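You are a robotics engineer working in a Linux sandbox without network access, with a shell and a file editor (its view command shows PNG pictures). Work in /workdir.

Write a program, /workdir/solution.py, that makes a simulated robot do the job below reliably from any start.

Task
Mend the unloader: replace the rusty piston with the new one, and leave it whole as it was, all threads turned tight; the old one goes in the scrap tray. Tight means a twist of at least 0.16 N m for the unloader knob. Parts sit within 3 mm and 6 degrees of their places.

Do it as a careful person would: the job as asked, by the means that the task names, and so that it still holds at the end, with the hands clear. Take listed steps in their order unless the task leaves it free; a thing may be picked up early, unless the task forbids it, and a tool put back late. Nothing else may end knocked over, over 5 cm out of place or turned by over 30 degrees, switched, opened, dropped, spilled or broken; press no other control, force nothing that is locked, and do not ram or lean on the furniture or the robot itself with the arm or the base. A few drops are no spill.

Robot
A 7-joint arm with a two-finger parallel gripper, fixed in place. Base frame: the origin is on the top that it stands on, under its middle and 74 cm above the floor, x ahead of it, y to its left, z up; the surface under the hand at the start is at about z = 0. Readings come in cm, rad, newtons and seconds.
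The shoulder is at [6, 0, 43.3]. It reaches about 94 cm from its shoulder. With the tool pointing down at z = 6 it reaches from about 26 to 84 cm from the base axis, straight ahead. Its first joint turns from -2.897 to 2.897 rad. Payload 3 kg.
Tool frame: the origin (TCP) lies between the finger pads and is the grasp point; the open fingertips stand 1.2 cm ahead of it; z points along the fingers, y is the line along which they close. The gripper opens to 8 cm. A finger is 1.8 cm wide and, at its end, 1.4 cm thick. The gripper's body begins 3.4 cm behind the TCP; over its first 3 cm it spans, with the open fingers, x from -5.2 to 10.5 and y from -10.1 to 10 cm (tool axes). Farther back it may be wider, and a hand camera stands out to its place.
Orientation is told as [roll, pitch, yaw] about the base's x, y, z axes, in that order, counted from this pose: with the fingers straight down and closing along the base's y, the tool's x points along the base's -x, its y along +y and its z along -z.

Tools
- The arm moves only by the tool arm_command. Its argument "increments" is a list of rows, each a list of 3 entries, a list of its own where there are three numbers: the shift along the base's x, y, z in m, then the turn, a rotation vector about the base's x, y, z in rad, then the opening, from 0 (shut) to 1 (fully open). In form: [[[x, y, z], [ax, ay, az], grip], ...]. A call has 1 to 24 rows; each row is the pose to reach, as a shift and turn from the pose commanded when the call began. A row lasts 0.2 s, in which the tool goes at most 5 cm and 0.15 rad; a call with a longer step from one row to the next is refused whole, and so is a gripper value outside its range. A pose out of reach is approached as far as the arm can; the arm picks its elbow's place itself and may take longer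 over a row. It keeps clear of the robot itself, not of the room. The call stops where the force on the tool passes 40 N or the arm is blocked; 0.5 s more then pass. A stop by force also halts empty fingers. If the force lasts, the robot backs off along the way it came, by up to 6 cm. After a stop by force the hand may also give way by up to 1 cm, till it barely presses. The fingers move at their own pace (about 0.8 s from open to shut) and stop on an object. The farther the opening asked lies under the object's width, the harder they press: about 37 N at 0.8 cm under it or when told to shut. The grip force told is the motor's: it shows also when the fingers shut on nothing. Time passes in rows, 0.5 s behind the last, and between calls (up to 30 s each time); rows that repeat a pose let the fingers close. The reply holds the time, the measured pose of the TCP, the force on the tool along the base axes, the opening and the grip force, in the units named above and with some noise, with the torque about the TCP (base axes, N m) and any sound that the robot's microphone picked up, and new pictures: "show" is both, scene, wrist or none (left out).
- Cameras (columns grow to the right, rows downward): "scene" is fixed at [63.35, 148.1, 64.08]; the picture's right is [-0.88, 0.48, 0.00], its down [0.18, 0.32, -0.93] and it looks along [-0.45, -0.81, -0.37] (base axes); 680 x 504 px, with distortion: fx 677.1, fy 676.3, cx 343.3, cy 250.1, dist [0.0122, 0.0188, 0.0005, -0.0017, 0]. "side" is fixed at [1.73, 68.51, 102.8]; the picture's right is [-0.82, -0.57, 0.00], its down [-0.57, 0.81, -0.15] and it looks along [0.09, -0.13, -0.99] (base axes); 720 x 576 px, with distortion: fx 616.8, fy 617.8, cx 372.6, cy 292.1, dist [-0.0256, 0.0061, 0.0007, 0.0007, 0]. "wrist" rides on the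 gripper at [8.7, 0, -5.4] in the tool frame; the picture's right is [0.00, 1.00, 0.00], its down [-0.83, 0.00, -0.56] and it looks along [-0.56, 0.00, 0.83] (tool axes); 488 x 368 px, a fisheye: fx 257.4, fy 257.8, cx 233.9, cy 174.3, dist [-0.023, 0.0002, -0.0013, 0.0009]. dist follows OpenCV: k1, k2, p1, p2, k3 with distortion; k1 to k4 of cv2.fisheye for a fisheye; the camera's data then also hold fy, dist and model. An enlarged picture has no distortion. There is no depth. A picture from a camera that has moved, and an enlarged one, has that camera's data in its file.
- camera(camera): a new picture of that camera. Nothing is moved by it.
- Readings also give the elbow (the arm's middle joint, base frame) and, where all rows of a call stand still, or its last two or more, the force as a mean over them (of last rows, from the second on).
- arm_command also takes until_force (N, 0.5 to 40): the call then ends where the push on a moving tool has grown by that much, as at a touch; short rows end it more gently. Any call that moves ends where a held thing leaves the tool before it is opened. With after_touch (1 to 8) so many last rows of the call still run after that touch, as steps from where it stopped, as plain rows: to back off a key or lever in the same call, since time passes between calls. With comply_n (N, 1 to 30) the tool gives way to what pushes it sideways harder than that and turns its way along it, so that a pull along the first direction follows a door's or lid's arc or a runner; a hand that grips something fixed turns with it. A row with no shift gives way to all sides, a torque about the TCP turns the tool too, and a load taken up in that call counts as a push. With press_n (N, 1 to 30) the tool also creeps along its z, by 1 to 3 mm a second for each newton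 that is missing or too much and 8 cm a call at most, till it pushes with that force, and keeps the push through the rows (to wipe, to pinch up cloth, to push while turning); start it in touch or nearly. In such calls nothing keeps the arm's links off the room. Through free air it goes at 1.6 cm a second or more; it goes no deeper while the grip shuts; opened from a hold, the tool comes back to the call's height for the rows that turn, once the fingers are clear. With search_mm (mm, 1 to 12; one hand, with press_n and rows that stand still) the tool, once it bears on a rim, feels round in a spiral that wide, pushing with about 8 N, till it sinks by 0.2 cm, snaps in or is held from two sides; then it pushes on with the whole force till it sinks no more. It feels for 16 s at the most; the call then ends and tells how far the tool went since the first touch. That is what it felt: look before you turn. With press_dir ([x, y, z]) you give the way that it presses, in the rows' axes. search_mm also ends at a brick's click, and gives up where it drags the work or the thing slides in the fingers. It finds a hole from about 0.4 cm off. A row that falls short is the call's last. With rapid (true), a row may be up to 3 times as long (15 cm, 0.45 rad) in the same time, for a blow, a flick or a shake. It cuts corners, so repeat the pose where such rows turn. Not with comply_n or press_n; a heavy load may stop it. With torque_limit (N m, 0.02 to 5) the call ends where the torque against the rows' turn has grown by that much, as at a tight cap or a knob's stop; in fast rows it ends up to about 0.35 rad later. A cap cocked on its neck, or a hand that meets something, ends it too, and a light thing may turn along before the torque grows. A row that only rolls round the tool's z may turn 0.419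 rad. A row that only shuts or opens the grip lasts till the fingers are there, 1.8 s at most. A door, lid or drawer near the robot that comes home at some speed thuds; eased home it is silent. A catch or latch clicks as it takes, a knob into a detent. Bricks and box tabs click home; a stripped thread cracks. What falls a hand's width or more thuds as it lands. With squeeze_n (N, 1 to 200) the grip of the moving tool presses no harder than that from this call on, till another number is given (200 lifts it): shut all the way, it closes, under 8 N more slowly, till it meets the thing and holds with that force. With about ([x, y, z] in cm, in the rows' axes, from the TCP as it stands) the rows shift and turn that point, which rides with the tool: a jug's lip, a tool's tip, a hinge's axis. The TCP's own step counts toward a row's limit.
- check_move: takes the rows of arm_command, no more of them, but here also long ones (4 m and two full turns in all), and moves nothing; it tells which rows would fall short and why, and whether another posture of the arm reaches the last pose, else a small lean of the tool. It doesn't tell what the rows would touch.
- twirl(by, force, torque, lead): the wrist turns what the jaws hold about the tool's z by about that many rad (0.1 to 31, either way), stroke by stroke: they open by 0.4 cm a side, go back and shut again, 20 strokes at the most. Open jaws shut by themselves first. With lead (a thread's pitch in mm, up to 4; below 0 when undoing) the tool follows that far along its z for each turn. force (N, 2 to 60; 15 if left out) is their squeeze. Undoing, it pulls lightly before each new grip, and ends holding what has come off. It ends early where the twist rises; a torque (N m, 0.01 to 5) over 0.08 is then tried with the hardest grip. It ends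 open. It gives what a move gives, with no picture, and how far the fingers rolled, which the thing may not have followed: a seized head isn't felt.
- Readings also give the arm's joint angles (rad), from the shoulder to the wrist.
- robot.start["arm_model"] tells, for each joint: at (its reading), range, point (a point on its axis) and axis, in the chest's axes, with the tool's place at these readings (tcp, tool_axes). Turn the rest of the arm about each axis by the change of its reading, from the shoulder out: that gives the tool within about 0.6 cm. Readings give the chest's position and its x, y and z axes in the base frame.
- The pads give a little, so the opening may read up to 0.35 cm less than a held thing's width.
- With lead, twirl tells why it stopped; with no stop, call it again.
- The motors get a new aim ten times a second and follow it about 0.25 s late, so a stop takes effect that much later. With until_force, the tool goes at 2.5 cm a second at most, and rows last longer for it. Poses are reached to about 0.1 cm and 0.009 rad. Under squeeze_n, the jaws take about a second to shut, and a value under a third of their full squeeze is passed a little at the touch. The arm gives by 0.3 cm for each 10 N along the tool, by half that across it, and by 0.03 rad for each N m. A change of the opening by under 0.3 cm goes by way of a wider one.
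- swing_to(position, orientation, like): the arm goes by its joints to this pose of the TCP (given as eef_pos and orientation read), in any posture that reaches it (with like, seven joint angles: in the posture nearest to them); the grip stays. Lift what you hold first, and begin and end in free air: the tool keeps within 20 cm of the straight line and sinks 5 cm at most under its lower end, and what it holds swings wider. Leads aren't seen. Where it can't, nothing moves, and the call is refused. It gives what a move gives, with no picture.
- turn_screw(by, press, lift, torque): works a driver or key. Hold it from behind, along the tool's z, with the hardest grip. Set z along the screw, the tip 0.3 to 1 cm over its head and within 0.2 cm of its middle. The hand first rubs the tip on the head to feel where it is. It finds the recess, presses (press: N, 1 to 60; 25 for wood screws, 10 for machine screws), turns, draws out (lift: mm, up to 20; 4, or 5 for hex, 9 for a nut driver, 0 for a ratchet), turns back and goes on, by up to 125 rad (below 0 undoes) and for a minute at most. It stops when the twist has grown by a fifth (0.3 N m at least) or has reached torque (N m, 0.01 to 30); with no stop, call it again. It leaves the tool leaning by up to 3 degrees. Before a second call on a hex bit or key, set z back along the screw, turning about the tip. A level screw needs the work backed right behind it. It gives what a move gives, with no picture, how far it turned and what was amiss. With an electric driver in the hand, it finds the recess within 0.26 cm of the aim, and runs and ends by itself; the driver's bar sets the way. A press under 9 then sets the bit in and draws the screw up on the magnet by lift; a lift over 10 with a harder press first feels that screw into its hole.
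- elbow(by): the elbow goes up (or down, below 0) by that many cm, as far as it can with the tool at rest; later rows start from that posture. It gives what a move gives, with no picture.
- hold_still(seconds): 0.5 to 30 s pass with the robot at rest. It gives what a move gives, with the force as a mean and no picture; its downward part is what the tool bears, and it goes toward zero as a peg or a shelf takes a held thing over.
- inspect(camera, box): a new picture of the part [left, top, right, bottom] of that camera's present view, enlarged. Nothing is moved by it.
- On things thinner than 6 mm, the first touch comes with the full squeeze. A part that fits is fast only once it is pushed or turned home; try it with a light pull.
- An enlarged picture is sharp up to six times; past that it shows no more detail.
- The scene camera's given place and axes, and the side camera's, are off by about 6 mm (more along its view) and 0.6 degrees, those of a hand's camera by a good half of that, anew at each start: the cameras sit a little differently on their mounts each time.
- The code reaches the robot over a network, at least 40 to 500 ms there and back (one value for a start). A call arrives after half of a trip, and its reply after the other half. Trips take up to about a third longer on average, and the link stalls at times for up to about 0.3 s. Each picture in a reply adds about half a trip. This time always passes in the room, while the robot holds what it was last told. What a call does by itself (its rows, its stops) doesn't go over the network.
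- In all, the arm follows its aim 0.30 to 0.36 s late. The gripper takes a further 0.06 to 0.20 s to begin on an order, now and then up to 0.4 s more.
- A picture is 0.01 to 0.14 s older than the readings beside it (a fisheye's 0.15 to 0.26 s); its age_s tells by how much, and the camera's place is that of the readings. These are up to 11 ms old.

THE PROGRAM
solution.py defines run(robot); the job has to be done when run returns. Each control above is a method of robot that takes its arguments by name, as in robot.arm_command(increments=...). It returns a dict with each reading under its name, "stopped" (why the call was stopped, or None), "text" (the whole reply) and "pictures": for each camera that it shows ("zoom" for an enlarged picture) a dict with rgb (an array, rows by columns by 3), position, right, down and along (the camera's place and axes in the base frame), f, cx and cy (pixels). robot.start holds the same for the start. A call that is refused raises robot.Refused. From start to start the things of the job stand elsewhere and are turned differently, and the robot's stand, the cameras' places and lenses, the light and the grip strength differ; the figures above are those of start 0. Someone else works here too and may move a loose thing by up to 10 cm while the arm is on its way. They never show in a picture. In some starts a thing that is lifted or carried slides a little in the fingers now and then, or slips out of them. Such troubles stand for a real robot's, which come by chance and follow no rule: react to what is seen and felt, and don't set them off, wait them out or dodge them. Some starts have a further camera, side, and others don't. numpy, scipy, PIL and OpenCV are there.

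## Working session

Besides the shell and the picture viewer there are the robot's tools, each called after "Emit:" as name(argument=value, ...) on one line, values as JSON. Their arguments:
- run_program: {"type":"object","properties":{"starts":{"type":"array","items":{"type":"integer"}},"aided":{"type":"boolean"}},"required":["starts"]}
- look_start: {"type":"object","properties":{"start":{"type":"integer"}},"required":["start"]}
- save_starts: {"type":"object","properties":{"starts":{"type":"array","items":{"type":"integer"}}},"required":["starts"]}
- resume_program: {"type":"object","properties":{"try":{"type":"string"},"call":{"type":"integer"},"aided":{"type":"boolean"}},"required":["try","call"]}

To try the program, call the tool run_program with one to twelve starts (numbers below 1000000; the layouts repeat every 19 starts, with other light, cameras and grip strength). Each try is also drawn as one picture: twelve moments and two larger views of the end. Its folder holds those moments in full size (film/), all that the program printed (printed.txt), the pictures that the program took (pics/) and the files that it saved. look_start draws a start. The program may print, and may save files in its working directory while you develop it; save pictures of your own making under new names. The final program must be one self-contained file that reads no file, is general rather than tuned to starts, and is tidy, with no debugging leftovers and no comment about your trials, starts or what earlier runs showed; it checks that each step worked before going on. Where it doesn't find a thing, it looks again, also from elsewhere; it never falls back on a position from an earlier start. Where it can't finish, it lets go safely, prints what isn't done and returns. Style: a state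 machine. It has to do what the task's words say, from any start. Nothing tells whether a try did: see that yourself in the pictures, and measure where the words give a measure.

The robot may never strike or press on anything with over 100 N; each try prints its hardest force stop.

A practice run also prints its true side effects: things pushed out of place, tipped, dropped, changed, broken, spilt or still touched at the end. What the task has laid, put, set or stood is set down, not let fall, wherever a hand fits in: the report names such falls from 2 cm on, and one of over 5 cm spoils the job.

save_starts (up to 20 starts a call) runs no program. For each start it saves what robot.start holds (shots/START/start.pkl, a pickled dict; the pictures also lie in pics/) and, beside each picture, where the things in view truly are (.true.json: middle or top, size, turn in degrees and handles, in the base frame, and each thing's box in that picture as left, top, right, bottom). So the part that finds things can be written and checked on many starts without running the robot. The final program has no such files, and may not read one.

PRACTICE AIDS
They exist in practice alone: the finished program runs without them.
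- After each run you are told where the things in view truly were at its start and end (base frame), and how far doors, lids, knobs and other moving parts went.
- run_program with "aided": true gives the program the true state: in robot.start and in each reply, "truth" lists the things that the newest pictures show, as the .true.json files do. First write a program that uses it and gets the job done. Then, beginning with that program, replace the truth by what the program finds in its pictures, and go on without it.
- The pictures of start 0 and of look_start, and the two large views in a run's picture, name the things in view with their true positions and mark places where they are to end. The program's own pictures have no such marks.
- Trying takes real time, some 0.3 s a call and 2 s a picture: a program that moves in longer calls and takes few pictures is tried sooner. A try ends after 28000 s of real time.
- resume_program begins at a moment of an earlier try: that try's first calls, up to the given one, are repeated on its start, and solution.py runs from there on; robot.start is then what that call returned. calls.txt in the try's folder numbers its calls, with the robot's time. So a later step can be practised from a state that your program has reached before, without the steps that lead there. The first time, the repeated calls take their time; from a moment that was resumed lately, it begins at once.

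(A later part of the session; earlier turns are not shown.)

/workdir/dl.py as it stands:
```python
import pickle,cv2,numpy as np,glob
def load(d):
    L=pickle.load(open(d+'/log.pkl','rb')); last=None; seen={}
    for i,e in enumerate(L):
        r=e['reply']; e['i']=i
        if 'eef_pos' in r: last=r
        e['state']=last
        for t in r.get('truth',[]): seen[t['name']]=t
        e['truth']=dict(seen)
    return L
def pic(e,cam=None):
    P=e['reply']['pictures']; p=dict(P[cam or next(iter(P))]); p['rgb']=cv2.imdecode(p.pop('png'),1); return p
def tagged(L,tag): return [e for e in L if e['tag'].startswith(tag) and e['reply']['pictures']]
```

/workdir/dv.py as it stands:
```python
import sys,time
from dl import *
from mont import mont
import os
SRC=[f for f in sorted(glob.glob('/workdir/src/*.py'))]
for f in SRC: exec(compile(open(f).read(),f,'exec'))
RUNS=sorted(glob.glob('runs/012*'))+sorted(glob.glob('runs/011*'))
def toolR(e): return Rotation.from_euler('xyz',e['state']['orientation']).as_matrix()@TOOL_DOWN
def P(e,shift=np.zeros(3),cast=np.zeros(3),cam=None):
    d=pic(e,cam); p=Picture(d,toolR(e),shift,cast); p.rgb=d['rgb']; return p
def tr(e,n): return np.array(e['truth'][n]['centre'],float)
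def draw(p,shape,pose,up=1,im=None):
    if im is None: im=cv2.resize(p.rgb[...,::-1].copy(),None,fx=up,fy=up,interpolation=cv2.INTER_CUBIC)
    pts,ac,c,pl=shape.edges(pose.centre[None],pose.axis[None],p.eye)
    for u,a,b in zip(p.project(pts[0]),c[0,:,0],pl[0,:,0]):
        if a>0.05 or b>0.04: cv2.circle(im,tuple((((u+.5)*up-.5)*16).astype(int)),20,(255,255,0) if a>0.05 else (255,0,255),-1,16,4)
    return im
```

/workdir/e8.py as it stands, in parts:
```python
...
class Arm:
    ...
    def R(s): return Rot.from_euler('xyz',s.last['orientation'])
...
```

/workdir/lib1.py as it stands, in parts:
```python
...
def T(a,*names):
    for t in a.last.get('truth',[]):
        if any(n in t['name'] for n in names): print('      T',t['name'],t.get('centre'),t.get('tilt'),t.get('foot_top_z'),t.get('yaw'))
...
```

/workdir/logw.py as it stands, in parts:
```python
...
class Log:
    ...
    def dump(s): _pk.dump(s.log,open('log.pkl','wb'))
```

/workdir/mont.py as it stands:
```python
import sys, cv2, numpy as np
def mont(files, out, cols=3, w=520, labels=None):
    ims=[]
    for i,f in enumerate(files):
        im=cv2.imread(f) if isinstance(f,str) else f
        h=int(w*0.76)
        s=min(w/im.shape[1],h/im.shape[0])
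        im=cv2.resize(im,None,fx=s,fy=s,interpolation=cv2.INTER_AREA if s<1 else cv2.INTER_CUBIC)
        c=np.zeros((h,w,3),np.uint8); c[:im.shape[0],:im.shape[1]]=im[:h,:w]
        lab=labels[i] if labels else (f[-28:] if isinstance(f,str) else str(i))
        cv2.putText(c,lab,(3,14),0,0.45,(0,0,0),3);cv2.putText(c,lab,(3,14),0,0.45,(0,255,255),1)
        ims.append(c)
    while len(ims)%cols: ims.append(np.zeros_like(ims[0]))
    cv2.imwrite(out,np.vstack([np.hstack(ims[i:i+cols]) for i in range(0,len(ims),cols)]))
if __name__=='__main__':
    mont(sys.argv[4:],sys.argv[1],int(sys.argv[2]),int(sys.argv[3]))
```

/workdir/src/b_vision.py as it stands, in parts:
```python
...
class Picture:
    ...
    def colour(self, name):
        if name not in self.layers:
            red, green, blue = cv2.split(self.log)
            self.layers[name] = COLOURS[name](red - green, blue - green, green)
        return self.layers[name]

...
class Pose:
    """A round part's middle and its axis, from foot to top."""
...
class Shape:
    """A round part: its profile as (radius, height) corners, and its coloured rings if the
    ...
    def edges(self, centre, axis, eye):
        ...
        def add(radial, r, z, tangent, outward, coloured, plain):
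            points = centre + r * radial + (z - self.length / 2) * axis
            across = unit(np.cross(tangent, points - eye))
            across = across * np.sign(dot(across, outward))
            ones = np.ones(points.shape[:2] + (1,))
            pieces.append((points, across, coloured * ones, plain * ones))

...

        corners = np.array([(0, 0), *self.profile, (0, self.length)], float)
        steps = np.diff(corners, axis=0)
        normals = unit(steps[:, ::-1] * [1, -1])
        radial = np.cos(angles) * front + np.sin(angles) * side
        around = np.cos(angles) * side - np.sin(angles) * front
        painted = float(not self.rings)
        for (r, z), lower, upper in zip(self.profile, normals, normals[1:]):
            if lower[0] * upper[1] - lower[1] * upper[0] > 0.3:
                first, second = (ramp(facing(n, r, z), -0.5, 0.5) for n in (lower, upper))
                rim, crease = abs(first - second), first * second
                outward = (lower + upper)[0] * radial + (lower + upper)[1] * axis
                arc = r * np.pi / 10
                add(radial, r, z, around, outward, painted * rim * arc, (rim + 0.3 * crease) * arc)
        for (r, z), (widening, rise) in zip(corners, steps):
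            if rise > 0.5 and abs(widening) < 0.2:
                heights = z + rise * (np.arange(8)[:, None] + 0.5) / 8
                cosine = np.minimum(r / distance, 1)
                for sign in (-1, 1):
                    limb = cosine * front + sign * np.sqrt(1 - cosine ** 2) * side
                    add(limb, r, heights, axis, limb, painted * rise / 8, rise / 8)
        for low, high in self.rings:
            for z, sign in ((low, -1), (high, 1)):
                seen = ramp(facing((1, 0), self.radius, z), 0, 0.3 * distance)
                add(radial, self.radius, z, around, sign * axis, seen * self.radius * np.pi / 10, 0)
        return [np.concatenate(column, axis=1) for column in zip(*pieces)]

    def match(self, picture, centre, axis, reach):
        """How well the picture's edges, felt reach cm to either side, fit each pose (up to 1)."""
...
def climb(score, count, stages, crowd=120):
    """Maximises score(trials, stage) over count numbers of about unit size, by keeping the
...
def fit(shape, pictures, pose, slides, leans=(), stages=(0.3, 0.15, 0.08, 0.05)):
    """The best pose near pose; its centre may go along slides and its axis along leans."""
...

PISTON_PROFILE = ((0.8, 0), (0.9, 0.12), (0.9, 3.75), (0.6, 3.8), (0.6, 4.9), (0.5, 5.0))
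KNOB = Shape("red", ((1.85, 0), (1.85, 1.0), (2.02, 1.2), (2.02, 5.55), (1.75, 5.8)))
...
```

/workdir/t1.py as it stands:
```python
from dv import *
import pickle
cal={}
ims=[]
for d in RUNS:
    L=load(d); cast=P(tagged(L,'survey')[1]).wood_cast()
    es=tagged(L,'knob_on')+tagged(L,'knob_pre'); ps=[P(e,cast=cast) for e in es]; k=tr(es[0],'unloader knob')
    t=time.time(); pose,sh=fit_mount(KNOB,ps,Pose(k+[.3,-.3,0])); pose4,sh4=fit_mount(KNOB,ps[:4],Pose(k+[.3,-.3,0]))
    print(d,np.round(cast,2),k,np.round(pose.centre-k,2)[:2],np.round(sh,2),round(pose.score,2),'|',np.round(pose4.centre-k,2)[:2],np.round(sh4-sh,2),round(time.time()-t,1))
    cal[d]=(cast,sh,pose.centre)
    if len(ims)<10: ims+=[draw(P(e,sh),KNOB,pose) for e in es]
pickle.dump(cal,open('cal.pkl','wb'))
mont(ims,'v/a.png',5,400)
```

View /workdir/v/a.png

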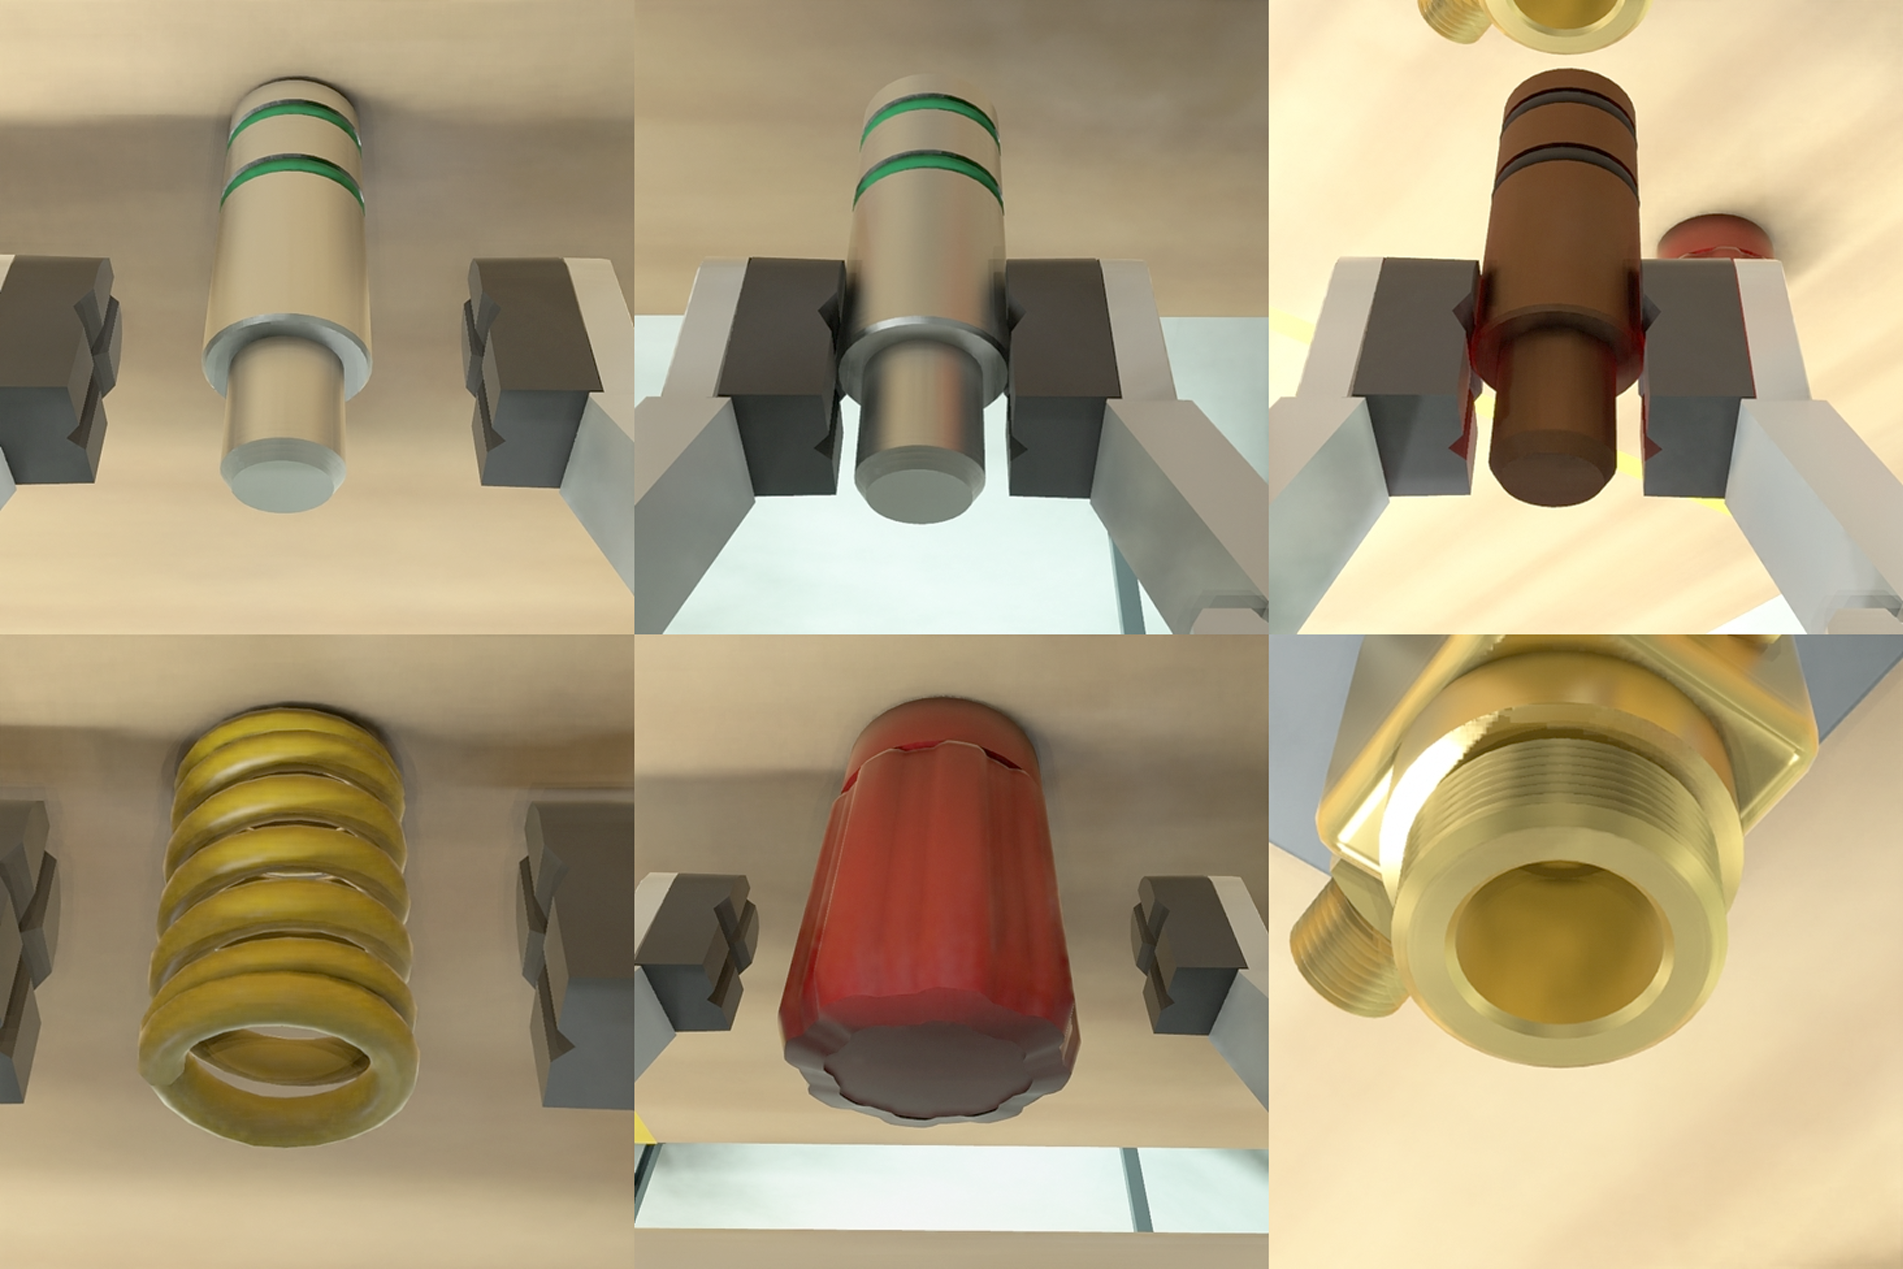

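```bash
cd /workdir; python - <<'E'
import re
s=open('src/b_vision.py').read()
s=s.replace("""                heights = z + rise * (np.arange(8)[:, None] + 0.5) / 8
                cosine = np.minimum(r / distance, 1)
                for sign in (-1, 1):
                    limb = cosine * front + sign * np.sqrt(1 - cosine ** 2) * side
                    add(limb, r, heights, axis, limb, painted * rise / 8, rise / 8)
""","""                share = (np.arange(8)[:, None] + 0.5) / 8
                cosine = np.minimum(r / distance, 1)
                for sign in (-1, 1):
                    limb = cosine * front + sign * np.sqrt(1 - cosine ** 2) * side
                    add(limb, r + share * widening, z + share * rise, axis, limb,
                        painted * rise / 8, rise / 8)
""")
open('src/b_vision.py','w').write(s)
E
cat > t3.py <<'E'
from dv import *
import pickle
cal=pickle.load(open('cal.pkl','rb'))
def shapes(q):
    pp=((0.9-q['pc'],0),(0.9,q['pc']),(0.9,q['ps']),(q['pr'],q['ps']+.05),(q['pr'],q['pt']),(q['ptr'],5.0))
    return {'unloader knob':Shape('red',((q['k0'],0),(q['kr'],q['k1']),(q['kr'],q['k2']),(q['k3'],5.8))),
     'unloader spring':Shape('yellow',((q['s0'],0),(q['sr'],q['s1']),(q['sr'],2.8-q['s1']),(q['s0'],2.8))),
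     'rusty piston':Shape('brown',pp),'new piston':Shape('green',pp,((q['g0']-q['gw'],q['g0']+q['gw']),(q['g1']-q['gw'],q['g1']+q['gw'])))}
q=dict(pc=.1,ps=3.3,pr=.62,pt=4.8,ptr=.5,k0=1.85,kr=2.02,k1=1.2,k2=5.3,k3=1.6,s0=.9,sr=1.03,s1=.13,g0=.65,g1=1.5,gw=.12)
D={}
for d in ['runs/011_start0','runs/011_start1','runs/011_start6','runs/012_start21','runs/012_start27','runs/012_start28','runs/012_start33']:
    L=load(d); items=[]
    for tag,n in [('knob_on','unloader knob'),('knob_pre','unloader knob'),('rusty_on','rusty piston'),('spring_on','unloader spring')]+[(a+' '+n,n) for a in('held','stand','pre') for n in('unloader knob','unloader spring','rusty piston','new piston')]:
        for e in tagged(L,tag)[-4 if tag=='knob_on' else -1:]:
            if e['truth'][n]['tilt']==0 and tag not in('stand rusty piston',): items.append((n,tag,P(e,cast=cal[d][0]),tr(e,n)))
    D[d]=[items,np.zeros(3)]
def sc(S,items,sh,reach):
    sh=np.atleast_2d(sh)
    return np.mean([S[n].match(p,c-sh@p.tool.T,np.tile(UP,(len(sh),1)),reach) for n,t,p,c in items],0)
for it,reach in enumerate([.2,.1,.07,.05]):
    S=shapes(q)
    for d,v in D.items():
        s=[.3,.15,.1,.1][it]; b,val=climb(lambda t,r:sc(S,v[0],v[1]+s*t,r),3,(reach,reach),60); v[1]=v[1]+s*b
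    for rep in range(2):
      for k in q:
        names={'p':('rusty piston','new piston'),'k':('unloader knob',),'s':('unloader spring',),'g':('new piston',)}[k[0]]
        vals=q[k]+np.linspace(-1,1,7)*reach*(2 if k in('ps','k1','k2','g0','g1') else .7 if k not in('gw','pc','s1') else .25); r=[]
        for x in vals:
            S=shapes({**q,k:x}); r.append(np.mean([sc(S,[i for i in v[0] if i[0] in names],v[1],reach) for v in D.values()]))
        if k not in ('k1',): q[k]=vals[np.argmax(r)]
    print({k:round(v,2) for k,v in q.items()}); print([np.round(v[1],2).tolist() for v in D.values()],flush=True)
S=shapes(q); v=D['runs/011_start0']; ims=[]
for n,t,p,c in v[0][3:]: ims.append(draw(p,S[n],Pose(c-p.tool@v[1])))
mont(ims,'v/a.png',4,500)
pickle.dump({d:v[1] for d,v in D.items()},open('cal2.pkl','wb'))
E
time python t3.py
```

```text
{'pc': np.float64(0.2), 'ps': np.float64(3.97), 'pr': np.float64(0.62), 'pt': np.float64(4.94), 'ptr': np.float64(0.5), 'k0': np.float64(1.62), 'kr': np.float64(1.97), 'k1': 1.2, 'k2': np.float64(5.43), 'k3': np.float64(1.55), 's0': np.float64(0.95), 'sr': np.float64(1.03), 's1': np.float64(0.11), 'g0': np.float64(0.52), 'g1': np.float64(1.63), 'gw': np.float64(0.22)}
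[[-0.01, 0.25, -0.15], [0.58, 0.14, -0.88], [0.52, 0.16, -0.58], [0.45, 0.3, -0.2], [0.08, 0.28, -0.07], [0.3, -0.14, -0.31], [0.22, 0.27, 0.02]]
{'pc': np.float64(0.22), 'ps': np.float64(3.9), 'pr': np.float64(0.6), 'pt': np.float64(4.96), 'ptr': np.float64(0.55), 'k0': np.float64(1.62), 'kr': np.float64(1.97), 'k1': 1.2, 'k2': np.float64(5.43), 'k3': np.float64(1.55), 's0': np.float64(0.9), 'sr': np.float64(1.01), 's1': np.float64(0.11), 'g0': np.float64(0.58), 'g1': np.float64(1.63), 'gw': np.float64(0.19)}
[[-0.15, 0.26, -0.04], [0.48, 0.15, -0.79], [0.4, 0.17, -0.5], [0.32, 0.3, -0.1], [0.01, 0.27, -0.01], [0.2, -0.14, -0.23], [0.16, 0.27, 0.04]]
{'pc': np.float64(0.19), 'ps': np.float64(3.85), 'pr': np.float64(0.58), 'pt': np.float64(4.93), 'ptr': np.float64(0.5), 'k0': np.float64(1.6), 'kr': np.float64(1.97), 'k1': 1.2, 'k2': np.float64(5.43), 'k3': np.float64(1.46), 's0': np.float64(0.88), 'sr': np.float64(1.01), 's1': np.float64(0.12), 'g0': np.float64(0.63), 'g1': np.float64(1.63), 'gw': np.float64(0.15)}
[[-0.26, 0.25, 0.06], [0.43, 0.15, -0.75], [0.35, 0.17, -0.45], [0.27, 0.3, -0.06], [-0.06, 0.27, 0.06], [0.14, -0.13, -0.18], [0.08, 0.27, 0.12]]
{'pc': np.float64(0.17), 'ps': np.float64(3.79), 'pr': np.float64(0.58), 'pt': np.float64(4.92), 'ptr': np.float64(0.5), 'k0': np.float64(1.6), 'kr': np.float64(1.97), 'k1': 1.2, 'k2': np.float64(5.43), 'k3': np.float64(1.39), 's0': np.float64(0.87), 'sr': np.float64(1.01), 's1': np.float64(0.12), 'g0': np.float64(0.66), 'g1': np.float64(1.67), 'gw': np.float64(0.13)}
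[[-0.31, 0.25, 0.11], [0.4, 0.16, -0.71], [0.31, 0.18, -0.41], [0.24, 0.3, -0.04], [-0.1, 0.27, 0.1], [0.1, -0.13, -0.14], [0.04, 0.26, 0.17]]
real	0m31.632s
user	0m29.476s
sys	0m2.297s
```

View /workdir/v/a.png

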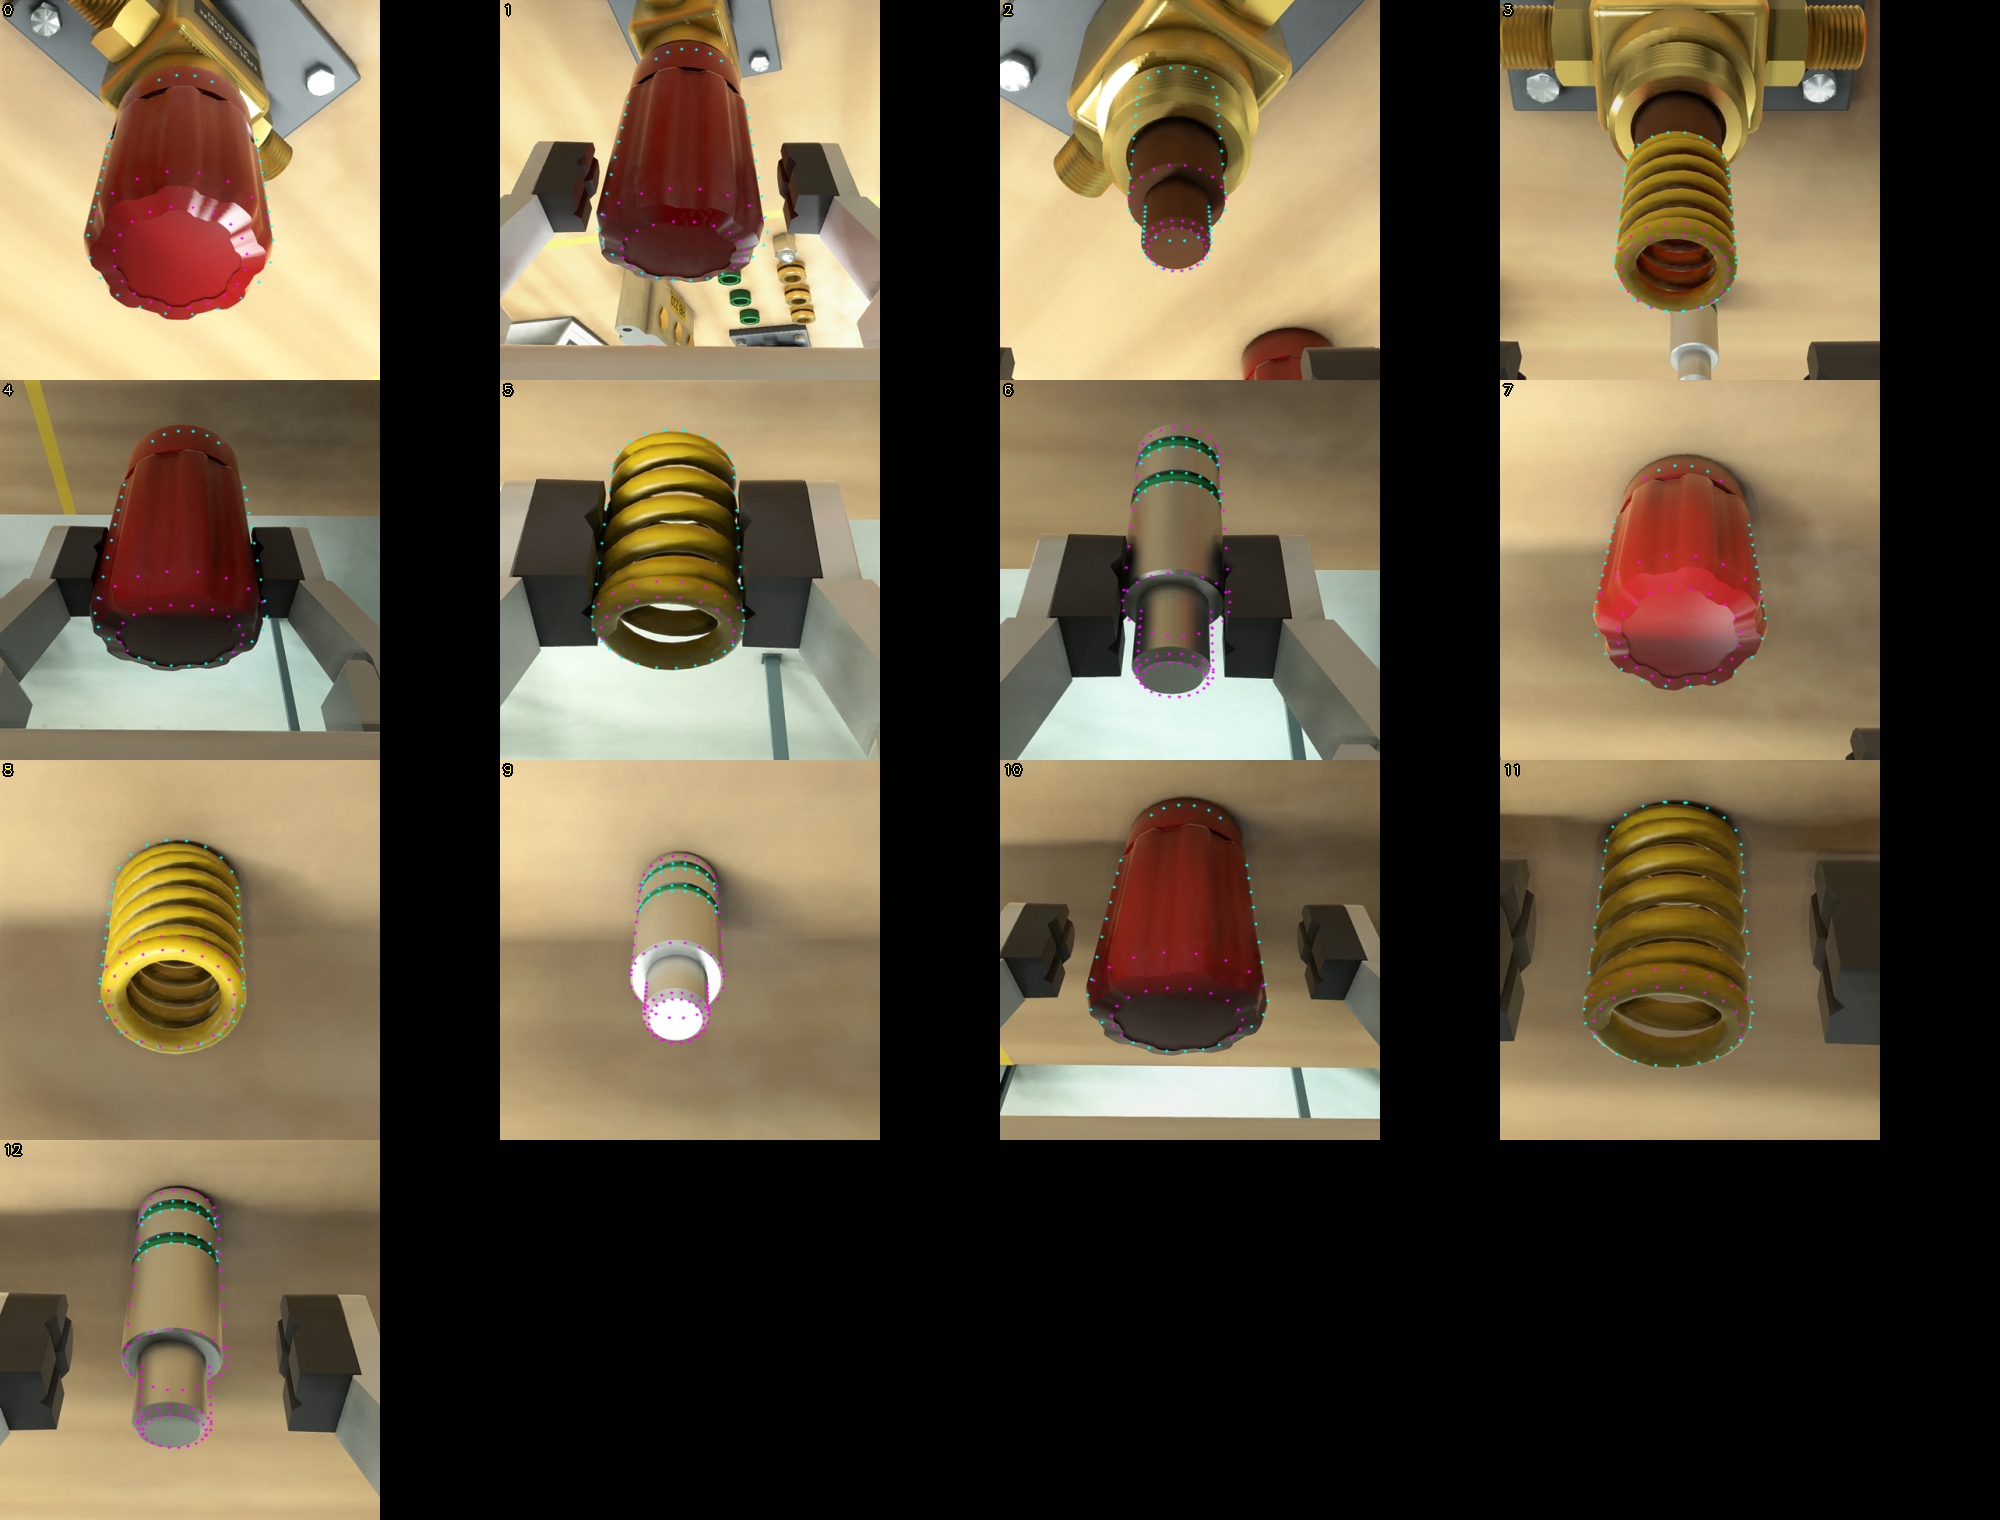

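```bash
cd /workdir; sed -i 's/lower\[1\] \* upper\[0\] > 0.3:/lower[1] * upper[0] > 0.45:/' src/b_vision.py
python - <<'E'
s=open('t3.py').read()
s=s.replace("((q['k0'],0),(q['kr'],q['k1']),","((q['k0'],0),(q['k0'],1.0),(q['kr'],1.5),")
s=s.replace("q=dict(pc=.1,ps=3.3,pr=.62,pt=4.8,ptr=.5,k0=1.85,kr=2.02,k1=1.2,k2=5.3,k3=1.6,s0=.9,sr=1.03,s1=.13,g0=.65,g1=1.5,gw=.12)","q=dict(pc=.12,ps=3.8,pr=.58,pt=4.85,ptr=.47,k0=1.85,kr=1.97,k2=5.4,k3=1.55,s0=.87,sr=1.01,s1=.12,g0=.66,g1=1.67,gw=.13)")
s=s.replace("[.2,.1,.07,.05]","[.2,.07,.05,.05,.04,.04,.04,.04]").replace("[.3,.15,.1,.1][it]","([.3,.15]+[.07]*9)[it]").replace("for rep in range(2)","for rep in range(1 if it>1 else 0)").replace("round(v,2) for k","round(float(v),2) for k")
open('t3.py','w').write(s)
E
time python t3.py
```

```text
{'pc': 0.12, 'ps': 3.8, 'pr': 0.58, 'pt': 4.85, 'ptr': 0.47, 'k0': 1.85, 'kr': 1.97, 'k2': 5.4, 'k3': 1.55, 's0': 0.87, 'sr': 1.01, 's1': 0.12, 'g0': 0.66, 'g1': 1.67, 'gw': 0.13}
[[-0.11, 0.25, -0.07], [0.49, 0.14, -0.79], [0.4, 0.16, -0.46], [0.36, 0.3, -0.13], [-0.02, 0.27, 0.0], [0.18, -0.14, -0.2], [0.11, 0.26, 0.1]]
{'pc': 0.12, 'ps': 3.8, 'pr': 0.58, 'pt': 4.85, 'ptr': 0.47, 'k0': 1.85, 'kr': 1.97, 'k2': 5.4, 'k3': 1.55, 's0': 0.87, 'sr': 1.01, 's1': 0.12, 'g0': 0.66, 'g1': 1.67, 'gw': 0.13}
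[[-0.33, 0.26, 0.11], [0.37, 0.15, -0.68], [0.29, 0.17, -0.39], [0.22, 0.29, -0.02], [-0.13, 0.27, 0.13], [0.07, -0.14, -0.11], [0.04, 0.27, 0.16]]
{'pc': 0.13, 'ps': 3.8, 'pr': 0.59, 'pt': 4.88, 'ptr': 0.48, 'k0': 1.89, 'kr': 1.99, 'k2': 5.4, 'k3': 1.58, 's0': 0.87, 'sr': 1.0, 's1': 0.12, 'g0': 0.66, 'g1': 1.67, 'gw': 0.12}
[[-0.33, 0.25, 0.12], [0.37, 0.16, -0.69], [0.26, 0.18, -0.36], [0.23, 0.3, -0.03], [-0.13, 0.27, 0.13], [0.07, -0.13, -0.11], [0.02, 0.26, 0.18]]
{'pc': 0.15, 'ps': 3.8, 'pr': 0.59, 'pt': 4.9, 'ptr': 0.48, 'k0': 1.89, 'kr': 1.97, 'k2': 5.37, 'k3': 1.62, 's0': 0.87, 'sr': 1.0, 's1': 0.12, 'g0': 0.66, 'g1': 1.67, 'gw': 0.12}
[[-0.33, 0.25, 0.11], [0.37, 0.15, -0.69], [0.27, 0.18, -0.37], [0.22, 0.3, -0.02], [-0.13, 0.27, 0.13], [0.07, -0.13, -0.12], [0.02, 0.26, 0.19]]
{'pc': 0.16, 'ps': 3.8, 'pr': 0.59, 'pt': 4.9, 'ptr': 0.49, 'k0': 1.89, 'kr': 1.98, 'k2': 5.37, 'k3': 1.65, 's0': 0.86, 'sr': 1.0, 's1': 0.12, 'g0': 0.66, 'g1': 1.67, 'gw': 0.12}
[[-0.34, 0.25, 0.11], [0.37, 0.15, -0.69], [0.27, 0.17, -0.37], [0.22, 0.3, -0.02], [-0.14, 0.27, 0.13], [0.07, -0.13, -0.11], [0.01, 0.26, 0.19]]
{'pc': 0.17, 'ps': 3.8, 'pr': 0.59, 'pt': 4.91, 'ptr': 0.49, 'k0': 1.89, 'kr': 1.98, 'k2': 5.31, 'k3': 1.65, 's0': 0.86, 'sr': 1.0, 's1': 0.12, 'g0': 0.66, 'g1': 1.67, 'gw': 0.12}
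[[-0.33, 0.25, 0.11], [0.36, 0.15, -0.68], [0.28, 0.18, -0.38], [0.22, 0.3, -0.02], [-0.14, 0.27, 0.14], [0.07, -0.13, -0.12], [0.01, 0.26, 0.19]]
{'pc': 0.18, 'ps': 3.8, 'pr': 0.59, 'pt': 4.91, 'ptr': 0.49, 'k0': 1.89, 'kr': 1.98, 'k2': 5.31, 'k3': 1.64, 's0': 0.87, 'sr': 1.0, 's1': 0.12, 'g0': 0.66, 'g1': 1.67, 'gw': 0.12}
[[-0.34, 0.25, 0.11], [0.37, 0.15, -0.68], [0.27, 0.17, -0.38], [0.22, 0.3, -0.02], [-0.13, 0.27, 0.12], [0.07, -0.13, -0.12], [0.01, 0.26, 0.19]]
{'pc': 0.19, 'ps': 3.8, 'pr': 0.59, 'pt': 4.91, 'ptr': 0.49, 'k0': 1.89, 'kr': 1.98, 'k2': 5.31, 'k3': 1.64, 's0': 0.87, 'sr': 1.0, 's1': 0.12, 'g0': 0.66, 'g1': 1.67, 'gw': 0.12}
[[-0.34, 0.25, 0.11], [0.37, 0.15, -0.68], [0.27, 0.18, -0.38], [0.22, 0.3, -0.02], [-0.13, 0.27, 0.12], [0.07, -0.13, -0.12], [0.01, 0.26, 0.19]]
real	0m34.787s
user	0m32.755s
sys	0m2.170s
```

```bash
cd /workdir; python - <<'E'
s=open('src/b_vision.py').read()
i=s.index('PISTON_PROFILE =')
s=s[:i]+'''PISTON_PROFILE = ((0.76, 0), (0.9, 0.15), (0.9, 3.8), (0.59, 3.85), (0.59, 4.88), (0.48, 5.0))
KNOB = Shape("red", ((1.89, 0), (1.89, 1.0), (1.98, 1.5), (1.98, 5.35), (1.64, 5.8)))
SPRING = Shape("yellow", ((0.87, 0), (1.0, 0.12), (1.0, 2.68), (0.87, 2.8)))
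OLD_PISTON = Shape("brown", PISTON_PROFILE)
NEW_PISTON = Shape("green", PISTON_PROFILE, ((0.54, 0.78), (1.55, 1.79)))


'''
open('src/b_vision.py','w').write(s)
E
python t1.py | cut -c1-200; cat > t4.py <<'E'
from dv import *
import pickle
cal=pickle.load(open('cal.pkl','rb'))
S={'unloader knob':KNOB,'unloader spring':SPRING,'rusty piston':OLD_PISTON,'new piston':NEW_PISTON}
res={}
for d in RUNS:
    L=load(d); cast,sh,K=cal[d]
    for kind in('stand','pre','held','over','in'):
        for n in S:
            for e in tagged(L,kind+' '+n)[-1:]:
                p=P(e,sh,cast); t=tr(e,n); R=p.tool
                if kind in('held','over'):
                    r=fit(S[n],[p],Pose(t+R@[.2,.1,-.2]),[.3*R[:,0],.1*R[:,1],.4*R[:,2]],[.1*R[:,0]])
                elif kind=='in':
                    r=fit(S[n],[p],Pose(t+R@[0,0,-.2]),[.03*R[:,0],.03*R[:,1],.4*R[:,2]])
                else: r=fit(S[n],[p],Pose(t+[.4,-.4,0]),[.5*EAST,.5*NORTH])
                res.setdefault((kind,n),[]).append([*(R.T@(r.centre-t)),np.degrees(r.tilt)-e['truth'][n]['tilt'],r.score])
for k,v in res.items():
    v=np.array(v); print(k,len(v),'mean',np.round(v.mean(0),2),'maxabs',np.round(abs(v).max(0)[:4],2),'min score',v[:,4].min().round(2))
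E
time python t4.py
```

```text
runs/012_start21 [ 0.01  0.   -0.01] [ 16.  -45.    9.7] [-0.03 -0.05] [0.22 0.27 0.01] 0.38 | [-0.03 -0.05] [ 0.57  0.05 -0.49] 0.7
runs/012_start22 [-0.    0.    0.01] [ 11.  -45.    9.7] [-0.04 -0.01] [ 0.27  0.42 -1.2 ] 0.32 | [-0.1   0.08] [ 0.33 -0.12 -0.36] 0.7
runs/012_start23 [0.   0.   0.04] [41.7 50.2  9.7] [ 0.06 -0.07] [0.21 0.13 0.16] 0.37 | [ 0.12 -0.1 ] [ 0.2   0.02 -0.17] 0.7
runs/012_start24 [-0.01  0.   -0.01] [ 57.3 -20.5   9.7] [-0.09  0.01] [ 0.66  0.17 -0.54] 0.38 | [-0.07  0.  ] [-0.06  0.    0.08] 0.7
runs/012_start26 [-0.01  0.   -0.01] [41.7 50.2  9.7] [0.02 0.06] [-0.21 -0.11  0.43] 0.38 | [0.01 0.08] [ 0.38  0.04 -0.3 ] 0.7
runs/012_start27 [-0.05  0.    0.03] [60.  11.   9.7] [0.02 0.03] [-0.08  0.25  0.04] 0.37 | [0.06 0.04] [ 0.23  0.04 -0.18] 0.7
runs/012_start28 [-0.02  0.    0.01] [60.  11.   9.7] [-0.03  0.05] [ 0.28 -0.09 -0.33] 0.35 | [ 0.03 -0.03] [ 0.32 -0.08 -0.23] 0.8
runs/012_start29 [-0.01  0.    0.04] [ 53.7 -16.9   9.7] [ 0.  -0.1] [-0.22  0.    0.54] 0.39 | [ 0.  -0.1] [-0.01 -0.    0.02] 0.8
runs/012_start30 [-0.02  0.    0.05] [60.  21.   9.7] [-0.03  0.06] [ 0.19 -0.06 -0.04] 0.38 | [-0.02  0.06] [ 0.   -0.01  0.03] 0.8
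runs/012_start31 [-0.01  0.    0.02] [40.  16.   9.7] [-0.05 -0.01] [-0.23  0.27  0.14] 0.37 | [-0.03 -0.02] [ 0.11  0.   -0.08] 0.8
runs/012_start32 [ 0.01  0.   -0.01] [ 26.  -50.    9.7] [-0.02 -0.03] [ 0.26 -0.25 -0.56] 0.37 | [-0.01 -0.07] [-0.01 -0.02  0.01] 0.8
runs/012_start33 [ 0.04  0.   -0.01] [ 46.7 -24.    9.7] [-0.04 -0.06] [0.1  0.26 0.11] 0.38 | [-0.  -0.1] [ 0.18 -0.01 -0.1 ] 0.8
runs/011_start0 [-0.03  0.    0.02] [13.5 50.2  9.7] [ 0.02 -0.11] [-0.04  0.23 -0.17] 0.35 | [ 0.06 -0.1 ] [-0.    0.01  0.05] 0.8
runs/011_start1 [-0.01  0.    0.04] [50.  26.   9.7] [ 0.04 -0.02] [ 0.42  0.06 -0.71] 0.37 | [ 0.07 -0.02] [ 0.08  0.01 -0.06] 0.8
runs/011_start12 [-0.03  0.    0.04] [40.  16.   9.7] [-0.04 -0.04] [-0.13  0.32 -0.13] 0.38 | [-0.03 -0.04] [-0.02 -0.    0.06] 0.8
runs/011_start6 [ 0.03  0.   -0.02] [ 53.7 -16.9   9.7] [ 0.02 -0.07] [ 0.55  0.14 -0.62] 0.39 | [ 0.02 -0.08] [-0.06  0.    0.08] 0.9
('stand', 'unloader knob') 8 mean [-0.    0.02 -0.    0.    0.33] maxabs [0.16 0.13 0.   0.  ] min score 0.28
('stand', 'unloader spring') 9 mean [ 0.1  -0.01 -0.    0.    0.72] maxabs [0.34 0.16 0.   0.  ] min score 0.58
('stand', 'rusty piston') 8 mean [ 0.08 -0.01  0.    0.    0.58] maxabs [0.57 0.09 0.   0.  ] min score 0.51
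('stand', 'new piston') 10 mean [0.08 0.   0.   0.   0.61] maxabs [0.24 0.16 0.   0.  ] min score 0.55
('pre', 'unloader knob') 8 mean [0.09 0.04 0.   0.   0.35] maxabs [0.35 0.22 0.   0.  ] min score 0.29
('pre', 'unloader spring') 9 mean [ 0.04 -0.02 -0.    0.    0.68] maxabs [0.18 0.13 0.   0.  ] min score 0.57
('pre', 'new piston') 9 mean [0.02 0.   0.   0.   0.66] maxabs [0.1  0.16 0.   0.  ] min score 0.6
('held', 'unloader knob') 16 mean [-1.400e-01 -1.000e-02  5.000e-02  1.681e+01  3.800e-01] maxabs [ 0.81  0.25  0.71 35.62] min score 0.29
('held', 'unloader spring') 12 mean [ 0.02 -0.01 -0.01  2.82  0.64] maxabs [0.37 0.15 0.37 7.35] min score 0.61
('held', 'rusty piston') 12 mean [ 0.09 -0.03 -0.03  2.65  0.57] maxabs [0.38 0.15 0.43 7.38] min score 0.49
('held', 'new piston') 9 mean [ 0.14 -0.   -0.12 -0.37  0.73] maxabs [0.54 0.18 0.58 0.93] min score 0.7
('over', 'unloader knob') 8 mean [ 0.11 -0.01 -0.04  9.34  0.4 ] maxabs [ 0.46  0.14  0.28 17.26] min score 0.28
('over', 'unloader spring') 8 mean [ 0.13 -0.01 -0.1   1.4   0.58] maxabs [0.32 0.09 0.27 2.59] min score 0.53
('over', 'new piston') 9 mean [ 0.03 -0.01 -0.03  0.52  0.69] maxabs [0.81 0.15 0.76 6.06] min score 0.66
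('in', 'unloader knob') 8 mean [ 0.07 -0.04  0.01  0.    0.37] maxabs [0.3  0.28 0.51 0.  ] min score 0.32
('in', 'unloader spring') 8 mean [ 0.2  -0.   -0.18  0.    0.8 ] maxabs [0.59 0.1  0.54 0.  ] min score 0.78
('in', 'new piston') 9 mean [0.17 0.03 0.55 0.   0.18] maxabs [0.46 0.26 1.19 0.  ] min score 0.16
real	0m19.193s
user	0m18.928s
sys	0m0.464s
```

```bash
cd /workdir; cat > t5.py <<'E'
from dv import *
import pickle
cal=pickle.load(open('cal.pkl','rb'))
ims=[]
for d,tags in (('runs/012_start22',['knob_on','knob_pre']),('runs/012_start21',['held unloader knob','stand unloader knob'])):
  L=load(d); cast,sh,K=cal[d]
  for t in tags:
    e=tagged(L,t)[0]; p=P(e,sh,cast); r=p.log[...,0]-p.log[...,1]; b=p.log[...,2]-p.log[...,1]
    g=lambda x:cv2.cvtColor((np.clip(x,0,1)*255).astype(np.uint8),cv2.COLOR_GRAY2BGR)
    ims+=[p.rgb[...,::-1].copy(),draw(p,KNOB,Pose(tr(e,'unloader knob')),im=g(p.colour('red'))),g(r/1.5),g((r+b+.5)/1.5),g((r+2*b+1)/2)]
cv2.imwrite('v/a.png',cv2.resize(np.vstack([np.hstack(ims[i:i+5]) for i in range(0,20,5)]),None,fx=.7,fy=.7,interpolation=cv2.INTER_AREA))
E
python t5.py
```

```text
(no output)
```

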